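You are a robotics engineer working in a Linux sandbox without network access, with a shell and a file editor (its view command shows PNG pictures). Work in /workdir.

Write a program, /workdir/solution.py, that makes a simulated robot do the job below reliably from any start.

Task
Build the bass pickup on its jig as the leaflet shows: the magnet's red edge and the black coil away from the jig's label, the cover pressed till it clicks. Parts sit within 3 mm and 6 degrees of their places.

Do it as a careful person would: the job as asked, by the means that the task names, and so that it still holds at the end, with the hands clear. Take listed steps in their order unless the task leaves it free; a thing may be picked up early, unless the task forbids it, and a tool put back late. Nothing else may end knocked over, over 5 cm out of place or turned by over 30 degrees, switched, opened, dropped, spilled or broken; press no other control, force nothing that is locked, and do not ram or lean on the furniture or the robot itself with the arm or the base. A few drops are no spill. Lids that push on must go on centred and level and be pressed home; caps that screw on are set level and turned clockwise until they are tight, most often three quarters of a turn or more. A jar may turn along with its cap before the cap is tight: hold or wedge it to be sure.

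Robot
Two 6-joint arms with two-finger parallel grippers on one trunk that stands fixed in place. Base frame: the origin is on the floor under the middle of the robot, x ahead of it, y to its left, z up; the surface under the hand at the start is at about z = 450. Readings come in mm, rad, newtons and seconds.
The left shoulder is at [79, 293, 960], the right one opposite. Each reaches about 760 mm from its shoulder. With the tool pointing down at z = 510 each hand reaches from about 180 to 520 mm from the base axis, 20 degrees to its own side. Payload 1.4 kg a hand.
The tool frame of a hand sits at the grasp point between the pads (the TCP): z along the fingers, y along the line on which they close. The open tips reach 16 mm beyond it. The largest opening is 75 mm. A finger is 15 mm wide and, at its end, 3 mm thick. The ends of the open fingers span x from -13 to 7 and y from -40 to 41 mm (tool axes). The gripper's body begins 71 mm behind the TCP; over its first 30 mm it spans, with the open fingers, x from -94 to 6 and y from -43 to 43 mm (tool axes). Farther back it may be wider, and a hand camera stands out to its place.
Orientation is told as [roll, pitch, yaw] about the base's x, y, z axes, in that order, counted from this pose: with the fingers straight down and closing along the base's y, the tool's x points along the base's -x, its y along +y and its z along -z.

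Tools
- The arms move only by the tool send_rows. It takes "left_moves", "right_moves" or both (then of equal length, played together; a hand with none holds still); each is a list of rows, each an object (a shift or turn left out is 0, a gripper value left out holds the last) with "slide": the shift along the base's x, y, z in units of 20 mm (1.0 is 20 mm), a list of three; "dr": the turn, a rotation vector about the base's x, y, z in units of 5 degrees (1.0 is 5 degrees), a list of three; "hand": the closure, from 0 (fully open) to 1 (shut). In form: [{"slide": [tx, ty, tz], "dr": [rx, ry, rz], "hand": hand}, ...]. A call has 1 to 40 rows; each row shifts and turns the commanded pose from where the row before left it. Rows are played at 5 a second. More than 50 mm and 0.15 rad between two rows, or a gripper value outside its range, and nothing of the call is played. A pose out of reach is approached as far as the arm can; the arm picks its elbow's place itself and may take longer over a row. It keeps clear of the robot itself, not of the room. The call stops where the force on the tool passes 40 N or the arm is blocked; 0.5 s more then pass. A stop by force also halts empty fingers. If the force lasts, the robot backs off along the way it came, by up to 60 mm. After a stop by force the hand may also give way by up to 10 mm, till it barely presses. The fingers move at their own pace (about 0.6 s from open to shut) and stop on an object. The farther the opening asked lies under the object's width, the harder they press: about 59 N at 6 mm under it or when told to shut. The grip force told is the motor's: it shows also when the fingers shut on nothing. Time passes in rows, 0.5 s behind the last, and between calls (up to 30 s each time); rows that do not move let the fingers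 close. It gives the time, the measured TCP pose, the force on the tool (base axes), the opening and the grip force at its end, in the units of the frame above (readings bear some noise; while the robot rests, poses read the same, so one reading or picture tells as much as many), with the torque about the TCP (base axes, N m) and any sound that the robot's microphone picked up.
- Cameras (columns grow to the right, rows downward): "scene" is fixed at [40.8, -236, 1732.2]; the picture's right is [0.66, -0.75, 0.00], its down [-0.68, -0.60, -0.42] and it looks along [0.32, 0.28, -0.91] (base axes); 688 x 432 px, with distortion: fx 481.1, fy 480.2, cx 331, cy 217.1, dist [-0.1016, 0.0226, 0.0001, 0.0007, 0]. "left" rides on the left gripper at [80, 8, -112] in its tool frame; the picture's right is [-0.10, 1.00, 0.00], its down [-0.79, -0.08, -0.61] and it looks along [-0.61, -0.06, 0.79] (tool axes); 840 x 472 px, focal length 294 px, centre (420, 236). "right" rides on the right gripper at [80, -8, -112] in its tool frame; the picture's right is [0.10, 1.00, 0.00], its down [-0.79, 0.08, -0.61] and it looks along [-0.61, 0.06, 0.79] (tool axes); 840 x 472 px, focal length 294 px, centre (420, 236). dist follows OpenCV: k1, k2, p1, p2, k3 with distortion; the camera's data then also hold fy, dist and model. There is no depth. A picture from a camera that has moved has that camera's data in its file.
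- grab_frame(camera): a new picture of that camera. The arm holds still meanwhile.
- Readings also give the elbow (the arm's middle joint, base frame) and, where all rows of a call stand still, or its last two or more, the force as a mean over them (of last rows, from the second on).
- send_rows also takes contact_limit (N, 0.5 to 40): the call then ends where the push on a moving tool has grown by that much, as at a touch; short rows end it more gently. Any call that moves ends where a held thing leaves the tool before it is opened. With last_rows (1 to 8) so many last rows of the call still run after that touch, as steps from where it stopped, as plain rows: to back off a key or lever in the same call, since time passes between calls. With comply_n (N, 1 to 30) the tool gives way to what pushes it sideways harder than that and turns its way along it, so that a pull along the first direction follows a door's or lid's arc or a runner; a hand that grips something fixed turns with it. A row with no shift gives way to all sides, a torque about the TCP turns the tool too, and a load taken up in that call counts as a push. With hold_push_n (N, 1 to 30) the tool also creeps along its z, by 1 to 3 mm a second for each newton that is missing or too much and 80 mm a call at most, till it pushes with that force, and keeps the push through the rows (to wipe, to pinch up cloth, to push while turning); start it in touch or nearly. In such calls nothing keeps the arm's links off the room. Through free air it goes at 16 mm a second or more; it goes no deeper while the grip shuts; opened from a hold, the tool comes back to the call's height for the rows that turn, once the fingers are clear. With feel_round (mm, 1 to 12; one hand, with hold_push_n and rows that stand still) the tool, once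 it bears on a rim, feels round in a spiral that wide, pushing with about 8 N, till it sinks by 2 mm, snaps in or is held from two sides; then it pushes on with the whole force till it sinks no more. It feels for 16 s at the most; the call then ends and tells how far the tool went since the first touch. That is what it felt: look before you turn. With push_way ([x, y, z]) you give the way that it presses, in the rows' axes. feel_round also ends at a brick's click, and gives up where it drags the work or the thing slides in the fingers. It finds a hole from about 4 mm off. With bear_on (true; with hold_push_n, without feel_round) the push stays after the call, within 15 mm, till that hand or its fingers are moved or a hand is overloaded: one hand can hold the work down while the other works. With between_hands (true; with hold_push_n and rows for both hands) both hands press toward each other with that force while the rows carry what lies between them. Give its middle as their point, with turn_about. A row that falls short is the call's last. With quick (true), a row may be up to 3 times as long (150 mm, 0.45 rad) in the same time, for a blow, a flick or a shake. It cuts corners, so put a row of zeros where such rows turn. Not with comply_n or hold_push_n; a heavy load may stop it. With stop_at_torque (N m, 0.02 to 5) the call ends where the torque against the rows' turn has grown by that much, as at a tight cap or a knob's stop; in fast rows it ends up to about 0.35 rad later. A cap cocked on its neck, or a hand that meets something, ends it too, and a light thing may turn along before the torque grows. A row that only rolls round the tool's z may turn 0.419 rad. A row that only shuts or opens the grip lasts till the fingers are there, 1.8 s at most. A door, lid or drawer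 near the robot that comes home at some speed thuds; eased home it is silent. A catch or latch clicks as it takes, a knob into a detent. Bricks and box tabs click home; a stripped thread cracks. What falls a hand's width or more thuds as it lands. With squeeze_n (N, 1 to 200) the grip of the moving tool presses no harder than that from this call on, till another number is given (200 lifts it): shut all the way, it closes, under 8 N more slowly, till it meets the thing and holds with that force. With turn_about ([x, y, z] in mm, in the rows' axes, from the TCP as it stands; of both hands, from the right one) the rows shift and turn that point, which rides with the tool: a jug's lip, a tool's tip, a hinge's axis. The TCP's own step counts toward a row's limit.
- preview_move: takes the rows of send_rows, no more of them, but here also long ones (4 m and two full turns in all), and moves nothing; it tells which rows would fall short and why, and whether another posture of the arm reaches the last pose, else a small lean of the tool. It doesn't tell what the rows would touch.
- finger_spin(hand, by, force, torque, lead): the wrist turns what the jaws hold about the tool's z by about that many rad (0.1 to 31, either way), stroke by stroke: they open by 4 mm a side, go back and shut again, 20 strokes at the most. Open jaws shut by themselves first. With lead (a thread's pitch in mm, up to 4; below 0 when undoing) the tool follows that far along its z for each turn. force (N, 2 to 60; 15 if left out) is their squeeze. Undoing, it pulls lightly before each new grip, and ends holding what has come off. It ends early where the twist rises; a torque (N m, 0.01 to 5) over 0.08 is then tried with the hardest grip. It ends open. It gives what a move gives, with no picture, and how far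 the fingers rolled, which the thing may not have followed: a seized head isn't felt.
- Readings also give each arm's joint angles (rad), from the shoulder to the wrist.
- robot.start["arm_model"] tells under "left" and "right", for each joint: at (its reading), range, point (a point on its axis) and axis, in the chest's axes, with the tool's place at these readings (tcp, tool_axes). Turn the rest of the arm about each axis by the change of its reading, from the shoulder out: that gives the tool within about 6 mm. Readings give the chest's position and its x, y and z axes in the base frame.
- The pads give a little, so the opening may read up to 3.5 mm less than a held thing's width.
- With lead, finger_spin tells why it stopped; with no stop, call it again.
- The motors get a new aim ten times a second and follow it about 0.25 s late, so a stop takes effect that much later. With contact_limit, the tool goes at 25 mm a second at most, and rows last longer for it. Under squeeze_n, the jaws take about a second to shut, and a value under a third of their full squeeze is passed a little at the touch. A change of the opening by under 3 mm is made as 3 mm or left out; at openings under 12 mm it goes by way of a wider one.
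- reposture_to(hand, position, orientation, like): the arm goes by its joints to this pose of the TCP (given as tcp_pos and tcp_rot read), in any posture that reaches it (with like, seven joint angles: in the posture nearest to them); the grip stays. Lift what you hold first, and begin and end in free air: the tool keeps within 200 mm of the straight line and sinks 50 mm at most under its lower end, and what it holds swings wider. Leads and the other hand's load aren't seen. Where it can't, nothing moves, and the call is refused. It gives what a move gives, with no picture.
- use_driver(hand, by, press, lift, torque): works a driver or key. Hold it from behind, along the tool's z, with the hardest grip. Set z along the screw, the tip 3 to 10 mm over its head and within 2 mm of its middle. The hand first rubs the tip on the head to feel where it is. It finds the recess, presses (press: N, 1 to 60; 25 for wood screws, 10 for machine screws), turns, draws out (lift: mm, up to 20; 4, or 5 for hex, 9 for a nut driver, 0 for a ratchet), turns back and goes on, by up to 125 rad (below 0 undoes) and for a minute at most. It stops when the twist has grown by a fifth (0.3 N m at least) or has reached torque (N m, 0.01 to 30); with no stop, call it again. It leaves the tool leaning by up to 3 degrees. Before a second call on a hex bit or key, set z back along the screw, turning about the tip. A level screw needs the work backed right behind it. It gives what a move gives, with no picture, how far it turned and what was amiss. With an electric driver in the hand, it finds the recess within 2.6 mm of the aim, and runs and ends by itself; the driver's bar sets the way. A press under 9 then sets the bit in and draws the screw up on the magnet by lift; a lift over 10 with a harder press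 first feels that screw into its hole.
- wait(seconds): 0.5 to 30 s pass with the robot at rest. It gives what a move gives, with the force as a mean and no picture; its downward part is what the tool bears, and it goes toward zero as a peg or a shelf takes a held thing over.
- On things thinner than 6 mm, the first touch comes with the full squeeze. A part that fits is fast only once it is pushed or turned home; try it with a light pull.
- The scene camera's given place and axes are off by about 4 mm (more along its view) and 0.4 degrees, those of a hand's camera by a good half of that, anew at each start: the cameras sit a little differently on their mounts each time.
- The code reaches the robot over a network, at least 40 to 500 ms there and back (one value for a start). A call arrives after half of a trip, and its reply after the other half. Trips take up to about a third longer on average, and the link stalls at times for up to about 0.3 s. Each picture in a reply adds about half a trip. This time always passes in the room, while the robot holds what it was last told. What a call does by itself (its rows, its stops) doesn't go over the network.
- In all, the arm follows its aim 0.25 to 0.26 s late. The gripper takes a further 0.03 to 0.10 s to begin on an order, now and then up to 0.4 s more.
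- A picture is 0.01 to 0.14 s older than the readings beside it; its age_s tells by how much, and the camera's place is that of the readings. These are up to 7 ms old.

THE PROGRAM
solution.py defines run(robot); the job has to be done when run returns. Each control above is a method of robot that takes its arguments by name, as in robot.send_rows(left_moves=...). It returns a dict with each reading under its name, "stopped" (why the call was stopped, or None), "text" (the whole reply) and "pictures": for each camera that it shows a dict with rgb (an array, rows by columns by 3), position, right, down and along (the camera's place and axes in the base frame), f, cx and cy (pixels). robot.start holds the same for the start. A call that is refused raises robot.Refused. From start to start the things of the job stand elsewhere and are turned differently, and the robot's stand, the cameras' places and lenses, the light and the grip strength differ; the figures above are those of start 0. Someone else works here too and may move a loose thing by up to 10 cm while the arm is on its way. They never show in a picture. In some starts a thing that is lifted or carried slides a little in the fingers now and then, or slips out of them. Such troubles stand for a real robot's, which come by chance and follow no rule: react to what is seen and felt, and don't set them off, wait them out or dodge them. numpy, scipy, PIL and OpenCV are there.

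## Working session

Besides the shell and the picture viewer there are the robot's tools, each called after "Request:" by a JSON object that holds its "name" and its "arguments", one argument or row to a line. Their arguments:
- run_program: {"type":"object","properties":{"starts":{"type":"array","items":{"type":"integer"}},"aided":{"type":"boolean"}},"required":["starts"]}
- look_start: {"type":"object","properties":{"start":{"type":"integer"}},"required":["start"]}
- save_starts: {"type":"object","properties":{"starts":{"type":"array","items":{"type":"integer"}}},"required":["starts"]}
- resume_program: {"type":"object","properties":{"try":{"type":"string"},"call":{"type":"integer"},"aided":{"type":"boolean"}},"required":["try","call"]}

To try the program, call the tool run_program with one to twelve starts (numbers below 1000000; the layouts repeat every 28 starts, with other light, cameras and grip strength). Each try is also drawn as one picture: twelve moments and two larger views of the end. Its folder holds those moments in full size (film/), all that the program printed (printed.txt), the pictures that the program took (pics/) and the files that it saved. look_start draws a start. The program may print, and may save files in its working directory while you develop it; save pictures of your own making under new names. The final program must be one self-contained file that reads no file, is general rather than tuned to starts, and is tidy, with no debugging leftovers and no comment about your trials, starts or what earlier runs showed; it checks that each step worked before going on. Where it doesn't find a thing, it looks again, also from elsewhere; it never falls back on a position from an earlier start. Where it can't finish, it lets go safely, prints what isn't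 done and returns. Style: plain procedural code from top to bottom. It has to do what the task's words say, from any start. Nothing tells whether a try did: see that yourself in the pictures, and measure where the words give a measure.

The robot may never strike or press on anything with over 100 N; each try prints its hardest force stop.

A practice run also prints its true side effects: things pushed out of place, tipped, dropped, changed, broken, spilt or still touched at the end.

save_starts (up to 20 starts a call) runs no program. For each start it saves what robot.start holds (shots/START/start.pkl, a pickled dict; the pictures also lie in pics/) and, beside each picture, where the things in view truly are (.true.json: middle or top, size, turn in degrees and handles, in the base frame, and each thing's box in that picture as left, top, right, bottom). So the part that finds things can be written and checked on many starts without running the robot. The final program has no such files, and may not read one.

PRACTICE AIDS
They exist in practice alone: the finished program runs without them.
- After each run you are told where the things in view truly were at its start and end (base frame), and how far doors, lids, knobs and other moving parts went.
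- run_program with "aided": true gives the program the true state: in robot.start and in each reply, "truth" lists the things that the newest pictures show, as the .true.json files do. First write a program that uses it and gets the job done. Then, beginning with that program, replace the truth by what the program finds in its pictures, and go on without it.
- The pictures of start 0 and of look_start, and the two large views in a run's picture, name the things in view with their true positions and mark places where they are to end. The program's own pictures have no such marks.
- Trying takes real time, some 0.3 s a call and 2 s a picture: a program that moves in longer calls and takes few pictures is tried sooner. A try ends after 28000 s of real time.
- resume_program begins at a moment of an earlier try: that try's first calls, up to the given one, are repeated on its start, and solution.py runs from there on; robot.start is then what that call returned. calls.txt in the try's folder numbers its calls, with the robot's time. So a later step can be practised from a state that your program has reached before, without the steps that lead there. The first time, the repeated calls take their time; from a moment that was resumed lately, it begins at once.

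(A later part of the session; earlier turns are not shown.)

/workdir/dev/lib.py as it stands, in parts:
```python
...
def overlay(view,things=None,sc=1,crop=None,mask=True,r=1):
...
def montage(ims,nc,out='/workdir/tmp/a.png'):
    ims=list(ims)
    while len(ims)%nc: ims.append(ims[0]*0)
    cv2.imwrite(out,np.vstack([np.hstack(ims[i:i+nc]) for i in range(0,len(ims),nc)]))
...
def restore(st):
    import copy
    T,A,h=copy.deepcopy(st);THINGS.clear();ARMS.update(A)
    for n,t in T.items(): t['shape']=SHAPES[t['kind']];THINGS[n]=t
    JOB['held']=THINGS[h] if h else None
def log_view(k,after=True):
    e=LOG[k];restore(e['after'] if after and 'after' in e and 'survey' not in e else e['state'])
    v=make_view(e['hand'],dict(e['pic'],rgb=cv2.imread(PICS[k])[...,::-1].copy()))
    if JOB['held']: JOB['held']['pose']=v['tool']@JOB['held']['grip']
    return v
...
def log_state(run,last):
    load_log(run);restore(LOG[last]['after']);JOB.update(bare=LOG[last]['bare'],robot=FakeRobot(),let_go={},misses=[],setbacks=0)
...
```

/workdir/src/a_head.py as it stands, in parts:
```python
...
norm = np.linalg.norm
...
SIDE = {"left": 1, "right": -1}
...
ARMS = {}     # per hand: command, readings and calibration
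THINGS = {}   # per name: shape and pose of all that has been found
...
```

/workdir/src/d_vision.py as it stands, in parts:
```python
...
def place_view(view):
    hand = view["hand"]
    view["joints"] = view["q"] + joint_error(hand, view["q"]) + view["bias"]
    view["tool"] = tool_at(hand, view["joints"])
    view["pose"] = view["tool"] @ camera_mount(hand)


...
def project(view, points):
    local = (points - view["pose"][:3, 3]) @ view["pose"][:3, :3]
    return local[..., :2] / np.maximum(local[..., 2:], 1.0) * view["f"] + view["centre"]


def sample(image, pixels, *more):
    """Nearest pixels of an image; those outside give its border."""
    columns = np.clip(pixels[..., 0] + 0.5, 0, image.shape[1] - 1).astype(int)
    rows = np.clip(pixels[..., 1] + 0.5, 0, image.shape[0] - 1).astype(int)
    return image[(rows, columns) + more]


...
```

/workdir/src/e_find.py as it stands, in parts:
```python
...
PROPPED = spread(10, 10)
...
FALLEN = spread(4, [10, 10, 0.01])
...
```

View /workdir/runs/035_start27/film.png

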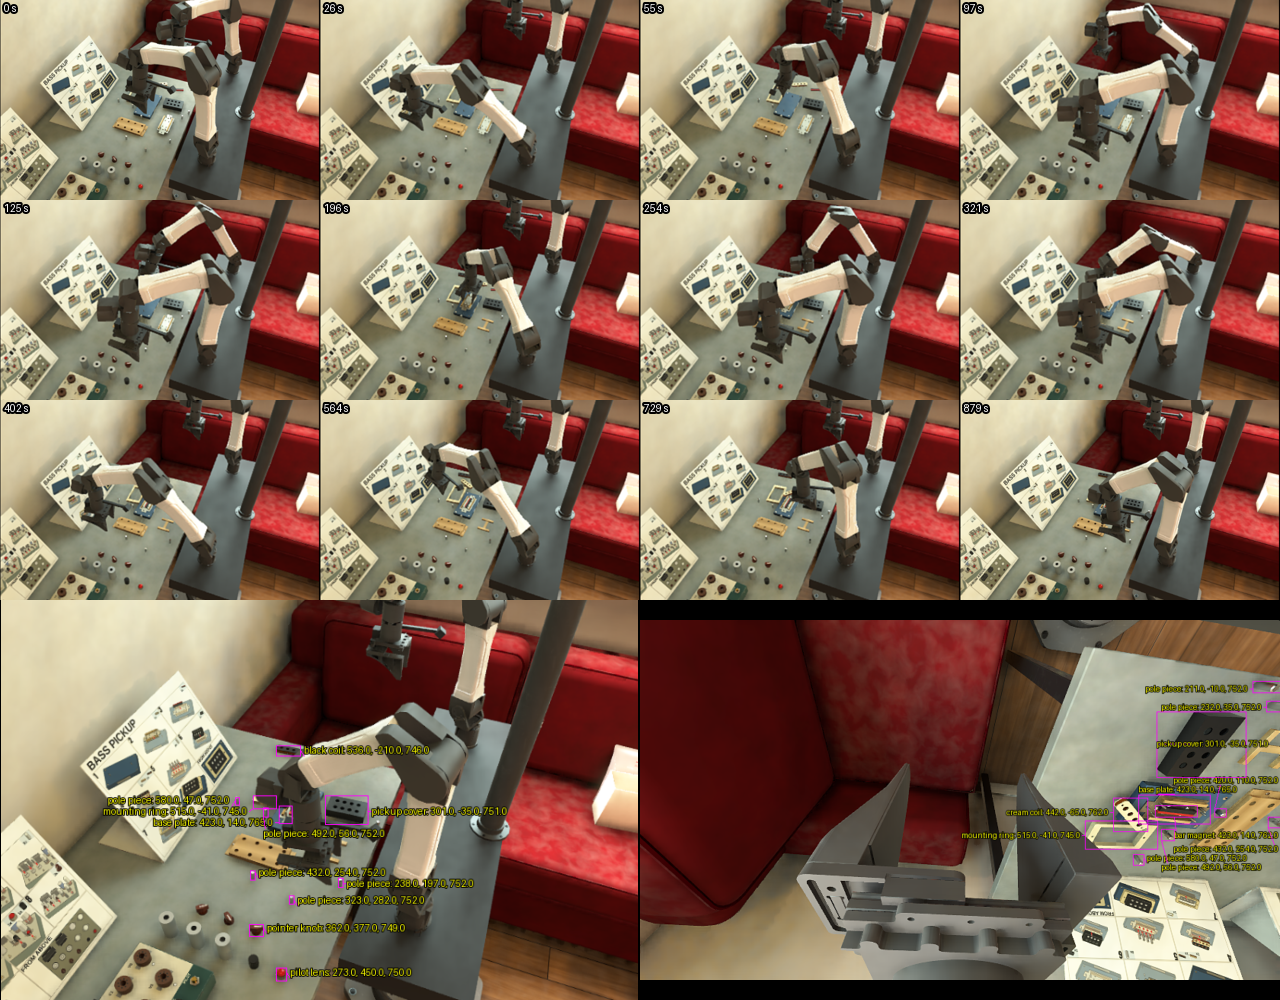

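```bash
cd /workdir && cat src/f_plan.py
```

```text
# ---------------------------------------------------------------- planning

LEANS = rad(np.arange(-45, 56, 5))
SKEWS = rad([0, 15, -15, 30, -30, 45, -45])
GAPS = (9.0, 6.0, 3.5)                # room between an open finger and the part
DETOUR = 4.0                          # cost of setting a part down and gripping it anew
BODY_FRONT, BODY_TOP = 163.0, 858.0   # the robot's own trunk, which the hands keep clear of
BULK = box_corners([[-94, -43, -110, 8, 43, -71], [-94, -30, -71, -70, 30, -50], [66, -21, -130, 92, 21, -104],
                    [-82, -38, -200, -6, 38, -110]]).reshape(-1, 3)
SIGHT = np.linspace([80, 0, -112], [0, 0, FINGER_TIP], 12)   # from the camera to the fingertips


def gripper_points():
    """Points on the shut gripper, and how far each moves for one mm of opening."""
    points = []
    for z in np.r_[np.arange(FINGER_TIP, -30, -4), -38, -48, -60]:
        front, back, thickness = (np.interp(-z, -FINGER_PROFILE[:, 0], FINGER_PROFILE[:, k]) for k in (1, 2, 3))
        points += [(x, j * y, z, j / 2) for x in np.linspace(back, front + 0.5, min(2 + int((front - back) / 5), 9))
                   for y in (0, thickness) for j in BOTH]
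    points += [tuple(point) + (0,) for point in BULK]
    points += [(x, y, z, 0) for x, z in ((92, -104), (79, -98), (92, -130), (66, -104)) for y in range(-21, 22, 7)]
    return np.array(points)


GRIPPER = gripper_points()


def gripper_at(tools, openings):
    points = GRIPPER[:, :3] + np.multiply.outer(np.multiply.outer(openings, GRIPPER[:, 3]), [0, 1, 0])
    return carry(tools, points)


def clearance(tools, openings, but=None):
    """For each tool pose, the least room between the gripper and the bench or a known thing."""
    points = gripper_at(tools, np.broadcast_to(openings, len(tools))).astype(np.float32)
    margins = 0.03 * np.maximum(FINGER_TIP - 10 - GRIPPER[:, 2], 0)
    room = points[..., 2] - BENCH_Z + 2.5 * (margins == 0)
    for thing in THINGS.values():
        if thing is not but:
            corners = carry(thing["pose"], box_corners(thing["shape"]["boxes"]).reshape(-1, 3))
            near = ((points > corners.min(0) - 10) & (points < corners.max(0) + 10)).all(-1)
            local, boxes = carry(inv(thing["pose"]), points[near])[:, None], thing["shape"]["boxes"]
            outside = np.maximum(boxes[:, :3] - local, local - boxes[:, 3:])
            away = norm(np.maximum(outside, 0), axis=2) + np.minimum(outside.max(2), 0)
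            room[near] = np.minimum(room[near], away.min(1))
    return (room - margins).min(1)


def body_cost(points):
    """How near each set of points comes to the robot's body."""
    ahead = np.where(points[..., 2] < BODY_TOP, points[..., 0], np.inf).min(-1) - BODY_FRONT
    return np.where(ahead > 0, 2 * np.maximum(1 - ahead / 20, 0) ** 2, np.inf)


def reach_cost(hand, tools):
    """How near the arm comes to its limits, the bench and the robot's body; infinite beyond them."""
    stack = tools.reshape(-1, 4, 4)
    room = np.minimum(joint_room(joints_for(hand, stack)), joint_room(joints_for(hand, shift(z=50) @ stack)) + 0.02)
    bulk = carry(stack, BULK)
    above = bulk[..., 2].min(1) - BENCH_Z
    cost = 0.15 / np.maximum(room, 1e-3) + np.maximum(1 - above / 12, 0) ** 2 + body_cost(bulk + [8, 0, 0])
    return np.where((room > 0.03) & (above > 2), cost, np.inf).reshape(tools.shape[:-2])


def pose_cost(hand, tools, openings, but=None):
    """The cost of reach and of tight room together."""
    cost = reach_cost(hand, tools)
    able = np.isfinite(cost)
    if able.any():
        tools, openings = tools[able], np.broadcast_to(openings, cost.shape)[able]
        room = clearance(tools, openings, but)
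        cost[able] += np.where(room > 0, 3 * np.maximum(1 - room / 4.5, 0) ** 2, np.inf)
        cost[able] += body_cost(gripper_at(pose_as_read(hand, tools), openings)) + body_cost(carry(tools, SIGHT))
    return cost


def lean_cost(tools):
    """An upright hand sees best where a part goes."""
    return ((np.arcsin(-tools[..., 2, 0]) + rad(5)) / rad(28)) ** 2


def aiming_cost(tools):
    """From far aside, the camera cannot tell the height of a part from its place."""
    beyond = np.maximum(np.arcsin(-tools[..., 2, 0]) - rad(27), 0)
    return lean_cost(tools) + np.where(beyond < rad(20), beyond / rad(2), np.inf)


def grasps_of(kind):
    """Tool poses in a part's frame, with the widths there and their costs."""
    grasps, widths, costs = [], [], []
    for x, y, z, yaw, width, cost in GRIPS[kind]:
        for turn in (yaw, yaw + np.pi)[:1 if kind == "pole" else 2]:
            for lean in LEANS:
                lift = 5 * abs(np.sin(lean)) * (kind != "pole")
                grasps.append(hand_pose(x, y, z + lift, turn, lean) @ shift(-0.6, 0, -FINGER_TIP))
                widths.append(width)
                costs.append(cost + (x * np.cos(turn) + y * np.sin(turn)) / 30)
    return np.array(grasps), np.array(widths), np.array(costs)


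def same_turns(kind):
    """The turns about its upright axis that leave a part as it was."""
    return spin(2, rad(np.arange(0, 360, {"pole": 15, "magnet": 360}.get(kind, 180))))


def same_poses(thing):
    """The poses that describe the thing equally well: a pole may be rolled, or turned end for end."""
    pose = thing["pose"]
    if thing["kind"] != "pole":
        return pose[None]
    ends = [pose, pose @ shift(z=POLE_HEIGHT) @ spin(0, np.pi)]
    if abs(pose[2, 2]) > 0.95:
        return ends[int(pose[2, 2] < 0)] @ same_turns("pole")
    return np.array([end @ spin(2, np.arctan2(end[2, 1], end[2, 0]) + half) for end in ends for half in (0, np.pi)])


def is_on_edge(thing):
    return thing["kind"].endswith("on edge")


def free_spots(thing):
    """Poses in which the thing could lie on the bare bench, each with a cost for being crowded."""
    taken = ~JOB["bare"] & ~footprint(thing, 10)
    for other in THINGS.values():
        if other is not thing:
            taken |= footprint(other, 0)
    room = cv2.distanceTransform((~taken).astype(np.uint8), cv2.DIST_L2, 3) * CELL
    pitch = 50 if thing["kind"] == "pole" else 25
    spots = np.array([on_bench(x, y, turn) for x in range(270, 560, pitch) for y in range(-300, 301, pitch)
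                      for turn in rad(np.arange(0, 360, 30))])
    half_x, half_y = thing["shape"]["size"][:2]
    points = [(x, y, 0) for x in np.linspace(-half_x, half_x, 7) for y in (-half_y, 0, half_y)]
    margins = sample(room, cell_of(carry(spots, points))).min(1)
    return spots[margins > 14], (30 / margins[margins > 14]) ** 2


def places_for(step):
    """The poses that complete a step, as offsets from the part that it builds on."""
    return shift(*step["at"]) @ same_turns(step["kind"])


def placing_cost(hand, thing, step, grasps, widths):
    """The cost of each way to complete the step (rows) with each grasp (columns)."""
    tools = (THINGS[step["on"]]["pose"] @ places_for(step) @ shift(z=step["drop"] + 1))[:, None] @ grasps
    return pose_cost(hand, tools, widths + 7, thing) + aiming_cost(tools) + (np.inf if is_on_edge(thing) else 0)


def stopovers(thing, step):
    """Free spots from which the step can be completed, with the cost of doing so.

    A thing that stands on its edge is set down there tipped so far that it falls flat.
    """
    grasps, widths, costs = grasps_of(thing["kind"])
    spots, crowding = free_spots(thing)
    if is_on_edge(thing):
        rims = [j * thing["shape"]["size"][1] for j in BOTH]
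        tipped = np.array([shift(y=y) @ spin(0, -np.sign(y) * rad(50)) @ shift(y=-y) for y in rims])
        return (spots[:, None] @ tipped).reshape(-1, 4, 4), np.repeat(crowding, 2) + DETOUR
    remaining = np.full(len(spots), np.inf)
    for hand in SIDE:
        placing = placing_cost(hand, thing, step, grasps, widths).min(0) + costs
        best = np.argsort(placing)[:12]
        for turn in same_turns(thing["kind"])[::6]:
            again = reach_cost(hand, spots[:, None] @ turn @ grasps[best])
            remaining = np.minimum(remaining, (again + placing[best]).min(1))
    able = np.isfinite(remaining)
    return spots[able], (remaining + crowding + DETOUR)[able]


def within_reach(hand, tool, opening=None):
    """Asks the robot whether it could play this pose, coming from above, with its fingers so far open."""
    arm = ARMS[hand]
    use(hand)
    if opening and tool[0, 3] < BODY_FRONT + 110 and abs(opening - arm["opening"]) > 3:
        set_fingers(hand, opening)
    goal = shift(x=-2) @ pose_as_read(hand, tool)
    path = [arm["command"], joints_for(hand, shift(z=50) @ goal, True)]
    poses = [tool_at(hand, q, True) for q in np.linspace(*path, 5)] + [shift(z=-3) @ goal]
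    if np.isnan(poses).any():
        return False
    reply = JOB["robot"].preview_move(**{hand + "_moves": [row_between(a, b) for a, b in zip(poses, poses[1:])]})
    return "would fall short" not in reply["text"]


def choose_grasp(thing, step):
    """The best way to pick the thing up for this step, or None."""
    grasps, widths, costs = grasps_of(thing["kind"])
    spots, remaining = stopovers(thing, step)
    poses = same_poses(thing)
    options = []
    for hand in SIDE:
        onward = placing_cost(hand, thing, step, grasps, widths).min(0)
        for skew in SKEWS[:1 if thing["kind"] in ("pole", "ring") else None]:
            if abs(skew) / rad(10) + 2 * (skew != 0) > min([option[0] for option in options], default=np.inf):
                break
            approaches = grasps.copy()
            approaches[:, :3, :3] = spin(2, skew)[:3, :3] @ grasps[:, :3, :3]
            approaches[:, :3, 3] = carry(grasps, [[0, 0, FINGER_TIP]])[:, 0] - FINGER_TIP * approaches[:, :3, 2]
            for gap in GAPS:
                openings = np.minimum(widths / np.cos(skew) + 16 * abs(np.tan(skew)) + 2 * gap, FULL_OPENING)
                picking = pose_cost(hand, poses[:, None] @ approaches, openings) + costs
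                picking += abs(skew) / rad(10) + 2 * (skew != 0) + 0.3 * lean_cost(grasps) + 3 / gap
                for flat in np.argsort(picking, axis=None)[:60]:
                    p, g = np.unravel_index(flat, picking.shape)
                    if np.isfinite(picking[p, g]):
                        further = onward[g]
                        if further > DETOUR and len(spots):
                            further = min(further, (reach_cost(hand, spots @ grasps[g]) + remaining).min())
                        options.append((picking[p, g] + further + RNG.uniform(0, JOB["setbacks"]), {
                            "hand": hand, "pose": poses[p], "approach": approaches[g], "grasp": grasps[g],
                            "opening": openings[g], "width": widths[g], "gap": gap}))
    for cost, plan in sorted(options, key=lambda option: option[0])[:60]:
        if np.isfinite(cost) and within_reach(plan["hand"], plan["pose"] @ plan["approach"], plan["opening"]):
            return dict(plan, cost=cost)
    return None


def spots_for(hand, step):
    """The stopovers that the held thing can be taken to, best first, and their costs."""
    thing = JOB["held"]
    spots, remaining = stopovers(thing, step)
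    costs = pose_cost(hand, spots @ inv(thing["grip"]), thing["width"] + 10, thing) + remaining
    best = np.argsort(costs)[:min(np.isfinite(costs).sum(), 25)]
    return spots[best], costs[best]


def choose_place(hand, step):
    """The offset at which the held thing completes the step, or None if it had better be gripped anew."""
    thing, base, offsets = JOB["held"], THINGS[step["on"]], places_for(step)
    grasp = inv(thing["grip"])
    costs = placing_cost(hand, thing, step, grasp[None], thing["width"])[:, 0]
    limit = DETOUR if costs.min() < DETOUR else min(spots_for(hand, step)[1], default=np.inf)
    for k in np.argsort(costs):
        if costs[k] < limit and within_reach(hand, base["pose"] @ offsets[k] @ shift(z=step["drop"]) @ grasp):
            return offsets[k]
    return None
```

```bash
cd /workdir && cat dev/lib.py && cat dev/hooks.py && cat build.sh
```

```text
# dev: loads src parts into one namespace
import glob,pickle,sys,time,os
def load_src(ns,upto='z'):
    for f in sorted(glob.glob('/workdir/src/*.py')):
        if os.path.basename(f)[0]<=upto: exec(compile(open(f).read(),f,'exec'),ns)
load_src(globals())
np.set_printoptions(precision=2,suppress=True,linewidth=170)
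class FakeRobot:
    Refused=KeyError
    def reposture_to(s,**k): raise KeyError
    def preview_move(s,**k): return {'text':''}
def load_survey(run):
    out,st,cams=pickle.load(open(f'/workdir/runs/{run}/survey.pkl','rb'))
    r=FakeRobot();r.start=dict(st,pictures=cams);set_up(r)
    for o in out: o['pic']['rgb']=cv2.imdecode(o['pic']['rgb'],1)
    return out
def survey_views(run):
    out=load_survey(run);V=[]
    for o in out:
        a=ARMS[o['hand']];a['q']=o['q'];a['opening']=o['opening']
        v=make_view(o['hand'],o['pic']);v['tag']=o['tag'];V.append(v)
    return V
def truth(start):
    import json
    T=[]
    for f in glob.glob(f'/workdir/shots/{start%28}/**/*.true.json',recursive=True):
        d=json.load(open(f));d=d if isinstance(d,list) else d['things']
        for t in d:
            if not any(t['name']==u['name'] and t['centre']==u['centre'] for u in T): T.append(t)
    return T
def overlay(view,things=None,sc=1,crop=None,mask=True,r=1):
    im=view['rgb'][...,::-1].copy();o=np.zeros(2)
    if mask:
        e=cv2.morphologyEx(view['free'].astype(np.uint8),cv2.MORPH_GRADIENT,np.ones((2,2)));im[e>0]=(0,255,0)
    if crop is not None:
        o=np.clip(np.array(crop[:2])-np.array(crop[2:])/2,0,np.array(im.shape[1::-1])-crop[2:]).astype(int);im=im[o[1]:o[1]+crop[3],o[0]:o[0]+crop[2]]
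    im=cv2.resize(im,None,fx=sc,fy=sc,interpolation=cv2.INTER_CUBIC if sc>=1 else cv2.INTER_AREA)
    for t in (THINGS.values() if things is None else things):
        e=visible_edges(view,t)
        for p in project(view,carry(t['pose'],e[:,:3])): cv2.circle(im,tuple((((p-o+.5)*sc-.5)*16).astype(int).tolist()),int(12*r),(255,0,255),-1,cv2.LINE_AA,4)
    return im
def montage(ims,nc,out='/workdir/tmp/a.png'):
    ims=list(ims)
    while len(ims)%nc: ims.append(ims[0]*0)
    cv2.imwrite(out,np.vstack([np.hstack(ims[i:i+nc]) for i in range(0,len(ims),nc)]))
def calibrated(run,tag='cal'):
    V=survey_views(run);T,E,B=pickle.load(open(f'/workdir/tmp/{tag}_{run}.pkl','rb'))
    for n,t in T.items(): t['shape']=SHAPES[t['kind']];THINGS[n]=t
    for h in SIDE: ARMS[h]['errors']=E[h]
    for v,b in zip(V,B): v['bias']=b;place_view(v)
    return V
def save_cal(run,V,tag='cal'): pickle.dump((dict(THINGS),{h:ARMS[h]['errors'] for h in SIDE},[v['bias'] for v in V]),open(f'/workdir/tmp/{tag}_{run}.pkl','wb'))
def ortho_img(V,pose,hx,hy,z,res=.33,grid=10):
    G=np.stack(np.meshgrid(np.arange(-hx,hx,res),np.arange(hy,-hy,-res),[z],indexing='xy'),-1)[:,:,0];G=carry(pose,G)
    A=0;W=1e-9
    for v in V:
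        p=project(v,G).astype(np.float32);w=sample(v['free'],p)*(200/norm(G-v['pose'][:3,3],axis=2))**6
        A=A+w[...,None]*tones(v,cv2.remap(v['rgb'],p[...,0],p[...,1],1));W=W+w
    im=np.clip(np.exp(A/W[...,None])*135-10,0,255).astype(np.uint8)[...,::-1].copy()
    for x in np.arange(-200,201,grid):
        for y in np.arange(-200,201,grid): cv2.circle(im,(int((x+hx)/res),int((hy-y)/res)),1 if x or y else 3,(255,0,255),-1)
    return im
TN={'base plate':'plate','bar magnet':'magnet','black coil':'black coil','cream coil':'cream coil','mounting ring':'ring','pickup cover':'cover'}
def centre(t): return carry(t['pose'],[0,0,{'plate':9.5}.get(t['kind'],t['shape']['size'][2]/2)])
def tilt(t): return np.degrees(np.arccos(t['pose'][2,2]))
def truth_frame(run):
    TT=truth(int(run.split('start')[1]));T={TN[t['name']]:t for t in TT if t['name'] in TN and TN[t['name']] in THINGS}
    B=np.array([centre(THINGS[n])[:2] for n in T]);A=np.array([T[n]['centre'][:2] for n in T])
    a,b=A-A.mean(0),B-B.mean(0);th=np.arctan2((a[:,0]*b[:,1]-a[:,1]*b[:,0]).sum(),(a*b).sum())
    G=shift(*B.mean(0))@spin(2,th)@shift(*-A.mean(0))
    return G,[dict(t,centre=carry(G,t['centre'])) for t in TT]
def load_log(run):
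    global LOG,PICS
    f=open(f'/workdir/runs/{run}/log.pkl','rb');LOG=[]
    try:
        while 1: LOG.append(pickle.load(f))
    except (EOFError,pickle.UnpicklingError): pass
    if isinstance(LOG[0],tuple): LOG=LOG[0][0]
    for e in LOG: e['pic'].pop('rgb',0)
    PICS=sorted((p for p in glob.glob(f'/workdir/runs/{run}/pics/*.png') if '/000_' not in p),key=lambda p:int(os.path.basename(p).split('_')[0]))
    JOB.update(held=None,misses=[],clicked=False,robot=None,lost={},setbacks=0);return LOG,None
def restore(st):
    import copy
    T,A,h=copy.deepcopy(st);THINGS.clear();ARMS.update(A)
    for n,t in T.items(): t['shape']=SHAPES[t['kind']];THINGS[n]=t
    JOB['held']=THINGS[h] if h else None
def log_view(k,after=True):
    e=LOG[k];restore(e['after'] if after and 'after' in e and 'survey' not in e else e['state'])
    v=make_view(e['hand'],dict(e['pic'],rgb=cv2.imread(PICS[k])[...,::-1].copy()))
    if JOB['held']: JOB['held']['pose']=v['tool']@JOB['held']['grip']
    return v
def show(run,ks,nc=2,sc=2,size=(420,280),c=(420,170),**kw):
    load_log(run);ims=[]
    for k in ks:
        im=overlay(log_view(k),sc=sc,crop=c+size,**kw);cv2.putText(im,str(k),(5,25),0,.8,(0,255,255),2);ims.append(im)
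    montage(ims,nc)

def trace(*a): pass
def trace2(step,score,pose,n): print(f"{score:.2f}@{nearest_place({'pose':pose},step)[1][2]:.0f}:{n}",end='\n' if nearest_place({'pose':pose},step)[1][2]>17.3 else ' ')
def log_survey(run,last=27,redo=True):
    L,_=load_log(run);V=[log_view(k,False) for k in range(last-27,last+1)]
    JOB.update(L[last].get('job',{'let_go':{}}))
    if redo:
        find_everything(V)
        print(' '.join(f"{n[:7]}:{t['score']:.2f}"+'^'*int(t['freedom'] is PROPPED or t['freedom'] is FALLEN) for n,t in THINGS.items() if 'score' in t and (t['loose'] or n=='rest')))
    return V
def log_state(run,last):
    load_log(run);restore(LOG[last]['after']);JOB.update(bare=LOG[last]['bare'],robot=FakeRobot(),let_go={},misses=[],setbacks=0)
def desc(T): return f"({T[0,3]:.0f},{T[1,3]:.0f}) yaw{np.degrees(np.arctan2(-T[0,1],T[1,1])):.0f} lean{np.degrees(np.arcsin(-T[2,0])):.0f}"
def plan_text(r): return r and f"{r['hand']} {r['cost']:.1f} {desc(r['pose']@r['approach'])} tip {carry(r['grasp'],[.6,0,16]).round()} skew {np.degrees(norm(pose_twist(inv(r['grasp'])@r['approach'])[3:])):.0f} open {r['opening']:.0f}"
def step_named(n): return next(s for s in STEPS if s['name']==n)
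def top_view(run,last,sc=2.4):
    load_log(run);A=LOG[last]['after'][1];V=[]
    for k in range(last-27,last+1):
        v=log_view(k,False)
        for h in SIDE: ARMS[h]['errors']=A[h]['errors']
        place_view(v);V.append(v)
    restore(LOG[last]['after'])
    m=bench_mosaic(V,12);im=cv2.resize(np.clip(np.exp(m)*135-10,0,255).astype(np.uint8)[...,::-1],None,fx=sc,fy=sc)
    for t in THINGS.values():
        for c in box_corners(t['shape']['boxes']):
            if t['kind']!='leaflet': cv2.polylines(im,[cv2.convexHull(((cell_of(carry(t['pose'],c))+.5)*sc).astype(np.int32))],1,(255,0,255) if t['loose'] else (0,200,0),1)
    return im[::-1,::-1]


# ======== dev hooks
import pickle as _pk, traceback as _tb, copy as _cp, time as _tm, resource as _rs
np.set_printoptions(precision=2,suppress=True,linewidth=200);cv2.setNumThreads(1)
_E=[None,-1];_OUT=[];_FL={}
def _p(*a):
    _OUT.append(f"{JOB['reply']['time_s']:5.0f} "+' '.join(f'{x:.2f}' if isinstance(x,float) else str(x) for x in a))
def _d(t): return np.r_[t[:3],np.degrees(t[3:])].round(1)
def _snap(): return {n:{k:v for k,v in t.items() if k!='shape'} for n,t in THINGS.items()},_cp.deepcopy(ARMS),JOB['held'] and JOB['held']['name']
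def _wrap(name,after=None,before=None):
    f=globals()[name]
    def g(*a,**k):
        b=before(*a,**k) if before else None
        r=f(*a,**k)
        if after: after(r,b,*a,**k)
        return r
    globals()[name]=g
def _flush():
    if 'f' not in _FL: _FL['f']=open('log.pkl','wb')
    if _E[0]: _pk.dump(_E[0],_FL['f']);_FL['f'].flush()
    open('out.txt','w').write('\n'.join(_OUT)+'\n')
_make=make_view
def make_view(hand,picture):
    _flush();_E[1]+=1
    if JOB['reply']['time_s']>3000 or JOB['setbacks']>3: raise SystemExit('capped')
    _E[0]=dict(hand=hand,pic={k:v for k,v in picture.items() if k!='rgb'},state=_snap(),t=JOB['reply']['time_s'],job=_cp.deepcopy({k:v for k,v in JOB.items() if k in('misses','let_go','setbacks')}))
    return _make(hand,picture)
def _look(r,b,hand,sought=None,scope=1.0):
    _E[0].update(after=_snap(),sought=sought and sought['name'],scope=scope,score=r);h=JOB['held']
    _p(f'  look#{_E[1]}','dtool',_d(pose_twist(inv(b[0])@tool_pose(hand)))[:3],*(('score',float(r),'moved',_d(pose_twist(inv(b[1])@sought['pose']))) if sought else ()),
       *(('held',float(h['score']),_d(pose_twist(h['grip']@inv(h['first grip'])))) if h else ()))
_wrap('look',_look,lambda hand,sought=None,scope=1:(tool_pose(hand),sought and sought['pose']))
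def _survey(r,b,views):
    _E[0].update(after=_snap(),survey=True,bare=JOB.get('bare'))
    _p(f'SURVEY#{_E[1]}',r,' '.join(f"{n[:7]}:{t['score']:.2f}"+'^'*int(t['freedom'] is PROPPED or t['freedom'] is FALLEN) for n,t in THINGS.items() if 'score' in t and (t['loose'] or n=='rest')))
    bi=[t for t in THINGS.values() if not t['loose'] and t['kind'] in GRIPS]
    if bi: _p(' built',' '.join(f"{t['kind']}:{search(best_views(views,t,6),t,KNOWN,(FINE,),20,4)[1]:.2f}" for t in bi))
_wrap('find_everything',_survey)
_wrap('find_at_place',lambda r,b,views,step:step['name'] in THINGS and THINGS[step['name']]['freedom'] is ON_GUIDES and _p(' at place',b,float(THINGS[step['name']]['score']),_d(nearest_place(THINGS[step['name']],step)[1])),lambda views,step:step['name'] in THINGS and (THINGS[step['name']]['score'].round(2),_d(nearest_place(THINGS[step['name']],step)[1])))
def _desc(T): return f"({T[0,3]:.0f},{T[1,3]:.0f}) yaw{np.degrees(np.arctan2(-T[0,1],T[1,1])):.0f} lean{np.degrees(np.arcsin(-T[2,0])):.0f}"
_wrap('choose_grasp',lambda r,b,thing,step:_p('PLAN',thing['name'],'EDGE'*is_on_edge(thing)+'FALLEN'*(thing['freedom'] is FALLEN),*((r['hand'],float(r['cost']),_desc(r['pose']@r['approach']),'tip',carry(r['grasp'],[.6,0,16]).round(),'skew',np.degrees(norm(pose_twist(inv(r['grasp'])@r['approach'])[3:])).round(),'open',round(r['opening'])) if r else ('none',))))
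_wrap('choose_place',lambda r,b,hand,step:_p(' to',None if r is None else (step['on'],True,_desc(THINGS[step['on']]['pose']@r@inv(JOB['held']['grip'])))))
_wrap('set_down',lambda r,b,hand,spots:_p(' SETDOWN',r,len(spots),b['pose'][:3,3],_desc(b['pose']@inv(b['grip']))),lambda *a:JOB['held'])
_wrap('pick',lambda r,b,thing,plan:_p(' pick',r,'open',ARMS[plan['hand']]['opening'],'off',_d(pose_twist(thing['grip']@plan['grasp'])) if r else ''))
_wrap('enter',lambda r,b,hand,base,offset,step:_p('  enter',r,*((_d(pose_twist(inv(base['pose']@offset)@work_pose(hand))),JOB['reply'][hand+'_wrist_force']) if JOB['held'] else ())),lambda hand,base,offset,step:_FL.update(place=base['pose']@offset))
_wrap('dip',lambda r,b,hand,depth:_p('  dip',r,float(depth),(work_pose(hand)-b)[:3,3],JOB['reply'][hand+'_wrist_force']),lambda hand,depth:work_pose(hand))
_wrap('draw',lambda r,b,hand,way:_p('  draw',b,'->',_d(pose_twist(inv(_FL['place'])@work_pose(hand))),JOB['reply'][hand+'_wrist_force']),lambda hand,way:_d(pose_twist(inv(_FL['place'])@work_pose(hand))))
_wrap('press',lambda r,b,hand,force:_p('  press',JOB['clicked'],(work_pose(hand)-b)[:3,3],_desc(b),*[f'{f[2]:.0f}N:{p[2]-b[2,3]:.1f}' for f,p in _F[-12:]]),lambda hand,force:(_F.clear(),work_pose(hand))[1])
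_F=[]
def trace(count,miss,high,turn,across): _OUT[-1]+=f' | {count} miss {miss:.1f} high {high:.1f} tilt {np.degrees(norm(turn[:2])):.1f}'
_pv={}
def _wr(r,b,hand,tool,opening=None):
    if not r: _p('  refused',hand,_desc(tool),_pv.get('t','')[20:110])
_wrap('within_reach',_wr)
_wrap('place',lambda r,b,*a:_p(' place',r))
_wrap('seated',lambda r,b,thing,step:_p(' SEATED',step['name'],r,b),lambda thing,step:_d(nearest_place(thing,step)[1]))
_wrap('holding',lambda r,b,hand:b and not r and _p(' LOST',b['name'],ARMS[hand]['opening'],JOB['let_go'][b['name']][:3,3]),lambda hand:JOB['held'])
_wrap('reset_commands',None,lambda:JOB['reply']['time_s']>3 and _p('  !!CUT',JOB['reply']['stopped']))
def _snd(r,b,hand,*a,**k):
    _F.append((JOB['reply'][hand+'_wrist_force'],work_pose(hand)[:3,3].round(1).tolist()))
    for l in JOB['reply']['text'].split('\n'):
        if not l.startswith(('left','right','chest','time','stop')) and l.strip(): _p('  >>',l)
_wrap('play',_snd)
_wrap('recover',None,lambda:_OUT.append('RECOVER '+_tb.format_exc()))
_wrap('find_red_edge',lambda r,b,views,thing:thing['kind']=='magnet' and _p('  red flipped' if b is not thing['pose'] else '  red ok',np.array([np.median([tones_at(v,carry(thing['pose'],line((-30,y,8),(30,y,8))[:,:3]))@[1,-1,0] for v in views]) for y in(-4.2,4.2)])),lambda views,thing:thing['pose'])
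_run=run
def run(robot):
    t0=_tm.time();pm=robot.preview_move
    def pv(**k):
        r=pm(**k);_pv['t']=r['text'];return r
    try: robot.preview_move=pv
    except Exception: pass
    try: _run(robot)
    except (Exception,SystemExit): _OUT.append(_tb.format_exc())
    _flush()
    print('real',round(_tm.time()-t0),'cpu',round(_tm.process_time()),'MB',_rs.getrusage(0).ru_maxrss//1000,'seated',sum(map(done,STEPS)),'surveys',sum('SURVEY' in l for l in _OUT),'misses',sum('enter False' in l for l in _OUT),'lost',sum('LOST' in l for l in _OUT),_OUT[-1][-150:] if 'Traceback' in _OUT[-1] else '')
cd /workdir
if [ "$1" = final ]; then cat src/*.py | grep -v '^ *trace(' > solution.py; else cat src/*.py dev/hooks.py > solution.py; fi
python -m py_compile solution.py && wc -l solution.py
```

```bash
cd /workdir && cat src/a_head.py src/c_shapes.py
```

```text
"""Builds the bass pickup on its jig, guided by the two hand cameras.

A tour of the bench calibrates the arms on the jig and finds the parts by their colours and edges. Each part
is then picked up, steered onto its guides by sight, pressed home if need be and checked in a new picture.
When a step fails, the bench is toured again.

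Lengths are in mm, angles in rad, poses are 4x4 matrices in the base frame.
A part's own frame lies in the middle of its underside, x along its length.
"""
import cv2
import numpy as np
from scipy import fft
from scipy.linalg import block_diag
from scipy.spatial.transform import Rotation

inv = np.linalg.inv
norm = np.linalg.norm
rad = np.radians
RNG = np.random.default_rng(0)
UP = np.array([0.0, 0.0, 1.0])
BENCH_Z = 740.0
SIDE = {"left": 1, "right": -1}

JOB = {}      # the robot, its last reply and the progress of the work
ARMS = {}     # per hand: command, readings and calibration
THINGS = {}   # per name: shape and pose of all that has been found


# ---------------------------------------------------------------- geometry

def shift(x=0.0, y=0.0, z=0.0):
    pose = np.eye(4)
    pose[:3, 3] = x, y, z
    return pose


def spin(axis, angle):
    """Rotation about the x (0), y (1) or z (2) axis; angle may be an array."""
    pose = np.tile(np.eye(4), np.shape(angle) + (1, 1))
    i, j = (axis + 1) % 3, (axis + 2) % 3
    pose[..., i, i] = pose[..., j, j] = np.cos(angle)
    pose[..., j, i] = np.sin(angle)
    pose[..., i, j] = -np.sin(angle)
    return pose


def twist_pose(twist):
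    """Pose (or poses) from a shift and a rotation vector."""
    twist = np.asarray(twist, float)
    pose = np.tile(np.eye(4), twist.shape[:-1] + (1, 1))
    pose[..., :3, :3] = Rotation.from_rotvec(twist[..., 3:]).as_matrix()
    pose[..., :3, 3] = twist[..., :3]
    return pose


def pose_twist(pose):
    return np.r_[pose[:3, 3], Rotation.from_matrix(pose[:3, :3]).as_rotvec()]


def twist_map(pose):
    """The matrix that turns twists in the pose's own frame into twists in the frame that it is given in."""
    turn = pose[:3, :3]
    return np.block([[turn, np.cross(pose[:3, 3], turn.T).T], [0 * turn, turn]])


def carry(pose, points):
    """Points of a pose's frame in the frame that it is given in; a stack of poses gives a stack of them."""
    points = np.asarray(points, float) @ np.swapaxes(pose[..., :3, :3], -1, -2)
    return points + (pose[:3, 3] if pose.ndim == 2 else pose[..., None, :3, 3])


def heading(pose):
    return np.arctan2(pose[1, 0], pose[0, 0])


def on_bench(x, y, yaw=0.0, height=0.0):
    return shift(x, y, BENCH_Z + height) @ spin(2, yaw)


def spread(mm, degrees):
    """Covariance of a pose from its standard deviations (one or three each)."""
    return np.diag(np.r_[np.ones(3) * mm, rad(np.ones(3) * degrees)] ** 2)


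# ---------------------------------------------------------------- shapes
# Edges are rows of a point and a direction, boxes rows of two corners,
# posts rows of x, y, foot, top and radius.

def line(start, end, step=3.0):
    start, end = np.array(start, float), np.array(end, float)
    count = max(2, int(norm(end - start) / step))
    share = (np.arange(count)[:, None] + 1) / (count + 1)
    return np.hstack([start + share * (end - start), np.tile((end - start) / norm(end - start), (count, 1))])


def arc(x, y, z, radius, first=0.0, last=2 * np.pi, step=2.2):
    count = max(2, int(radius * (last - first) / step + 2.5))
    angle = first + (np.arange(count) + 0.5) / count * (last - first)
    c, s = np.cos(angle), np.sin(angle)
    return np.c_[x + radius * c, y + radius * s, np.full(count, z), -s, c, np.zeros(count)]


def outline(half_x, half_y, z, corner=0.0, x=0.0, y=0.0):
    a, b = half_x - corner, half_y - corner
    edges = [line((x - a, y + s * half_y, z), (x + a, y + s * half_y, z)) for s in (-1, 1)]
    edges += [line((x + s * half_x, y - b, z), (x + s * half_x, y + b, z), 2.0) for s in (-1, 1)]
    if corner > 2:
        edges += [arc(x + i * a, y + j * b, z, corner, k * np.pi / 2, (k + 1) * np.pi / 2)
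                  for k, (i, j) in enumerate(((1, 1), (-1, 1), (-1, -1), (1, -1)))]
    return np.vstack(edges)


def block_edges(half_x, half_y, foot, top, x=0.0, y=0.0):
    uprights = [line((x + i * half_x, y + j * half_y, foot), (x + i * half_x, y + j * half_y, top))
                for i in (-1, 1) for j in (-1, 1) if top - foot > 5]
    return np.vstack([outline(half_x, half_y, z, 0, x, y) for z in (foot, top)] + uprights)


def box(half_x, half_y, foot, top, x=0.0, y=0.0):
    return [x - half_x, y - half_y, foot, x + half_x, y + half_y, top]


def box_corners(boxes, margin=0.0):
    boxes = np.array(boxes, float) + np.repeat([-margin, margin], 3)
    return boxes[:, [[i, j, k] for i in (0, 3) for j in (1, 4) for k in (2, 5)]]


def shape_of(edges, boxes, posts=()):
    boxes = np.array(boxes, float)
    return {"edges": np.vstack(edges), "boxes": boxes, "posts": list(posts),
            "size": boxes[:, 3:].max(0)}


def on_edge(shape):
    """The shape of a part that stands on one of its long sides."""
    _, half_y, top = shape["size"]
    pose = shift(0, top / 2, half_y) @ spin(0, np.pi / 2)
    corners = carry(pose, box_corners(shape["boxes"]))
    return shape_of([np.c_[carry(pose, shape["edges"][:, :3]), shape["edges"][:, 3:] @ pose[:3, :3].T]],
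                    np.c_[corners.min(1), corners.max(1)])


POLE_RADIUS, POLE_HEIGHT = 4.8, 25.0
POLE_HOLES = (-28.5, -9.5, 9.5, 28.5)
BOTH = (-1, 1)
NO_EDGES = np.zeros((0, 6))

SHAPES = {
    "jig": shape_of(
        [block_edges(85, 45, 0, 16)] + [arc(i * 76.5, j * 36.5, 17, 3.4) for i in BOTH for j in BOTH],
        [box(85, 45, 0, 16)], [(i * 57, 0, 16, 24, 2) for i in BOTH]),
    "plate": shape_of(
        [block_edges(50, 28, 0, 2.5)] + [block_edges(7, 13, 0, 2.5, x=i * 57) for i in BOTH]
        + [arc(i * 57, 0, 2.5, 2.4) for i in BOTH] + [block_edges(44, 3, 2.5, 10.5, y=j * 21) for j in BOTH],
        [box(50.1, 28, 0, 2.6), box(64, 13, 0, 2.6)] + [box(44, 3, 2.5, 10.5, y=j * 21) for j in BOTH]
        + [box(2.5, 1.5, 2.5, 6, i * 19, j * 9) for i in BOTH for j in BOTH]
        + [box(1.3, 1.3, 2.5, 18, i * 40, j * 12) for i in BOTH for j in BOTH],
        [(i * 40, j * 12, 3.5, 16, 2) for i in BOTH for j in BOTH]),
    "magnet": shape_of([block_edges(36, 6.5, 0, 8), line((-36, 2, 8), (36, 2, 8))], [box(36, 6.5, 0, 8)]),
    "coil": shape_of(
        [outline(45, 11.5, z, 6.5) for z in (0, 12)] + [arc(x, 0, 12, 4.9) for x in POLE_HOLES]
        + [arc(i * 40, 0, 12, 2.2) for i in BOTH],
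        [box(45, 5, 0, 12), box(38.5, 11.5, 0, 12), box(43, 9.5, 0, 12)]),
    "pole": shape_of([NO_EDGES], [box(POLE_RADIUS, POLE_RADIUS, 0, POLE_HEIGHT)],
                     [(0, 0, 0, POLE_HEIGHT, POLE_RADIUS)]),
    "cover": shape_of(
        [outline(50, 28, z, 2) for z in (0, 23)] + [arc(x, j * 12, 23, 5.5) for x in POLE_HOLES for j in BOTH],
        [box(50, 28, 0, 23)]),
    "ring": shape_of(
        [outline(66, 37, z, 4) for z in (0, 11)] + [block_edges(50.5, 28.5, 0, 11)]
        + [arc(i * 57, 0, 11, 2.5) for i in BOTH],
        [box(7.75, 37, 0, 11, x=i * 58.25) for i in BOTH] + [box(66, 4.25, 0, 11, y=j * 32.75) for j in BOTH]),
    "rack": shape_of(
        [outline(68, 34, 12), outline(80, 34, 0)] + [outline(6, 34, 4, x=i * 74) for i in BOTH]
        + [arc(i * 74, 0, 5, 3.2) for i in BOTH] + [arc(x, j * 20, 12, 5.1) for x in (-54, -18, 18, 54) for j in BOTH],
        [box(68, 34, 0, 12), box(80, 34, 0, 4)]),
    "rest": shape_of(
        [block_edges(5, 30, 0, 8, x=i * 30) for i in BOTH] + [outline(25, 6, 4)],
        [box(5, 30, 0, 8, x=i * 30) for i in BOTH] + [box(26, 6, 0, 4)]),
    "leaflet": shape_of([NO_EDGES], [box(5, 400, 0, 330, x=5)]),
}
SHAPES.update({kind + " on edge": on_edge(SHAPES[kind]) for kind in ("magnet", "coil", "cover")})

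# How parts are gripped: points between the fingertips, the fingers' heading there, the width, a cost.
GRIPS = {
    "plate": [(x, 0, 4.5, 0, 48, (x / 22) ** 2) for x in (-32, -20, -10, 0, 10, 20, 32)]
    + [(x, j * 21, 5.5, 0, 6, 1 + (x / 22) ** 2) for x in (-29, -8, 0, 8, 29) for j in BOTH],
    "magnet": [(x, 0, 2, 0, 13, (x / 14) ** 2) for x in (-28, -19, -10, -4, 0, 4, 10, 19, 28)],
    "coil": [(x, 0, z, 0, 23, (x / 22) ** 2 + z / 10) for x in (-32, -20, -10, 0, 10, 20, 32) for z in (2.5, 7)],
    "pole": [(0, 0, 14.5, 0, 2 * POLE_RADIUS, 0)],
    "cover": [(x, 0, z, 0, 56, (x / 22) ** 2 + z / 10) for x in (-36, -22, -10, 0, 10, 22, 36) for z in (7, 15)],
    "ring": [(x, j * 32.75, z, 0, 8.5, (x / 22) ** 2 + z / 10)
             for x in (-36, -22, -10, 0, 10, 22, 36) for j in BOTH for z in (2, 6)]
    + [(i * 58.25, y, 2, np.pi / 2, 15.5, 1 + (y / 22) ** 2) for i in BOTH for y in (-14, 0, 14)],
    "magnet on edge": [(x, 0, 5, 0, 8, (x / 22) ** 2) for x in (-20, -10, 0, 10, 20)],
    "coil on edge": [(x, 0, 12, 0, 12, (x / 22) ** 2) for x in (-20, -10, 0, 10, 20)],
    "cover on edge": [(x, 0, 44, 0, 23, (x / 22) ** 2) for x in (-20, -10, 0, 10, 20)],
}


# ---------------------------------------------------------------- the leaflet's steps

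def step_of(name, kind, on, at, entry, drop, tolerance):
    """A part goes to a place on another.

    Its guides begin at the height entry and take it within the tolerance; it is let go at the height drop.
    """
    return {"name": name, "kind": kind, "on": on, "at": at, "entry": entry, "drop": drop, "tolerance": tolerance}


STEPS = [step_of("plate", "plate", "jig", (0, 0, 16), 12.5, 0, 0.9),
         step_of("magnet", "magnet", "plate", (0, 0, 2.5), 4, 0, 0.9),
         step_of("cream coil", "coil", "plate", (0, -12, 10.5), 8.5, 0, 0.8),
         step_of("black coil", "coil", "plate", (0, 12, 10.5), 8.5, 5.8, 0.8)]
STEPS += [step_of(f"pole in hole {k + 1} of the {coil}", "pole", coil, (x, 0, -8), 20, 12, 0.5)
          for coil in ("black coil", "cream coil") for k, x in enumerate(POLE_HOLES)]
STEPS += [step_of("cover", "cover", "plate", (0, 0, 2.5), 20, 4, 1.0),
          step_of("ring", "ring", "cover", (0, 0, 0), 23, 18, 1.5)]
PUSHES = {"plate": 7, "coil": 7, "pole": 7, "cover": 34, "ring": 10}   # how hard a part may be pressed home


def done(step):
    return step["name"] in THINGS and not THINGS[step["name"]]["loose"]


def steps_left():
    return [step for step in STEPS if not done(step)]
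```

```bash
cd /workdir && cat > tmp/t27.py <<'E'
exec(open('/workdir/dev/lib.py').read())
run='035_start27'
log_state(run,147)
t=THINGS['cream coil'];print(t['kind'],t['pose'].round(2),t['score'],t['freedom'] is PROPPED,t['freedom'] is FALLEN)
ims=[]
for k in range(120,148):
    v=log_view(k,False)
    for h in SIDE: ARMS[h]['errors']=LOG[147]['after'][1][h]['errors']
    place_view(v);restore(LOG[147]['after'])
    t=THINGS['cream coil']
    p=project(v,t['pose'][:3,3][None])[0]
    d=norm(v['pose'][:3,3]-t['pose'][:3,3])
    if 60<p[0]<780 and 40<p[1]<430 and sample(v['free'],p[None].astype(np.float32))[0]>0.5: ims.append((d,overlay(v,[t],sc=3,crop=(p[0],p[1],140,110),mask=False)))
ims=[i for d,i in sorted(ims,key=lambda x:x[0])][:6]
montage(ims,3)
E
python tmp/t27.py
```

```text
coil on edge [[  1.    -0.07   0.   298.  ]
 [  0.07   1.     0.   -19.27]
 [ -0.    -0.     1.   740.06]
 [  0.     0.     0.     1.  ]] 0.7203465572275422 False False
```

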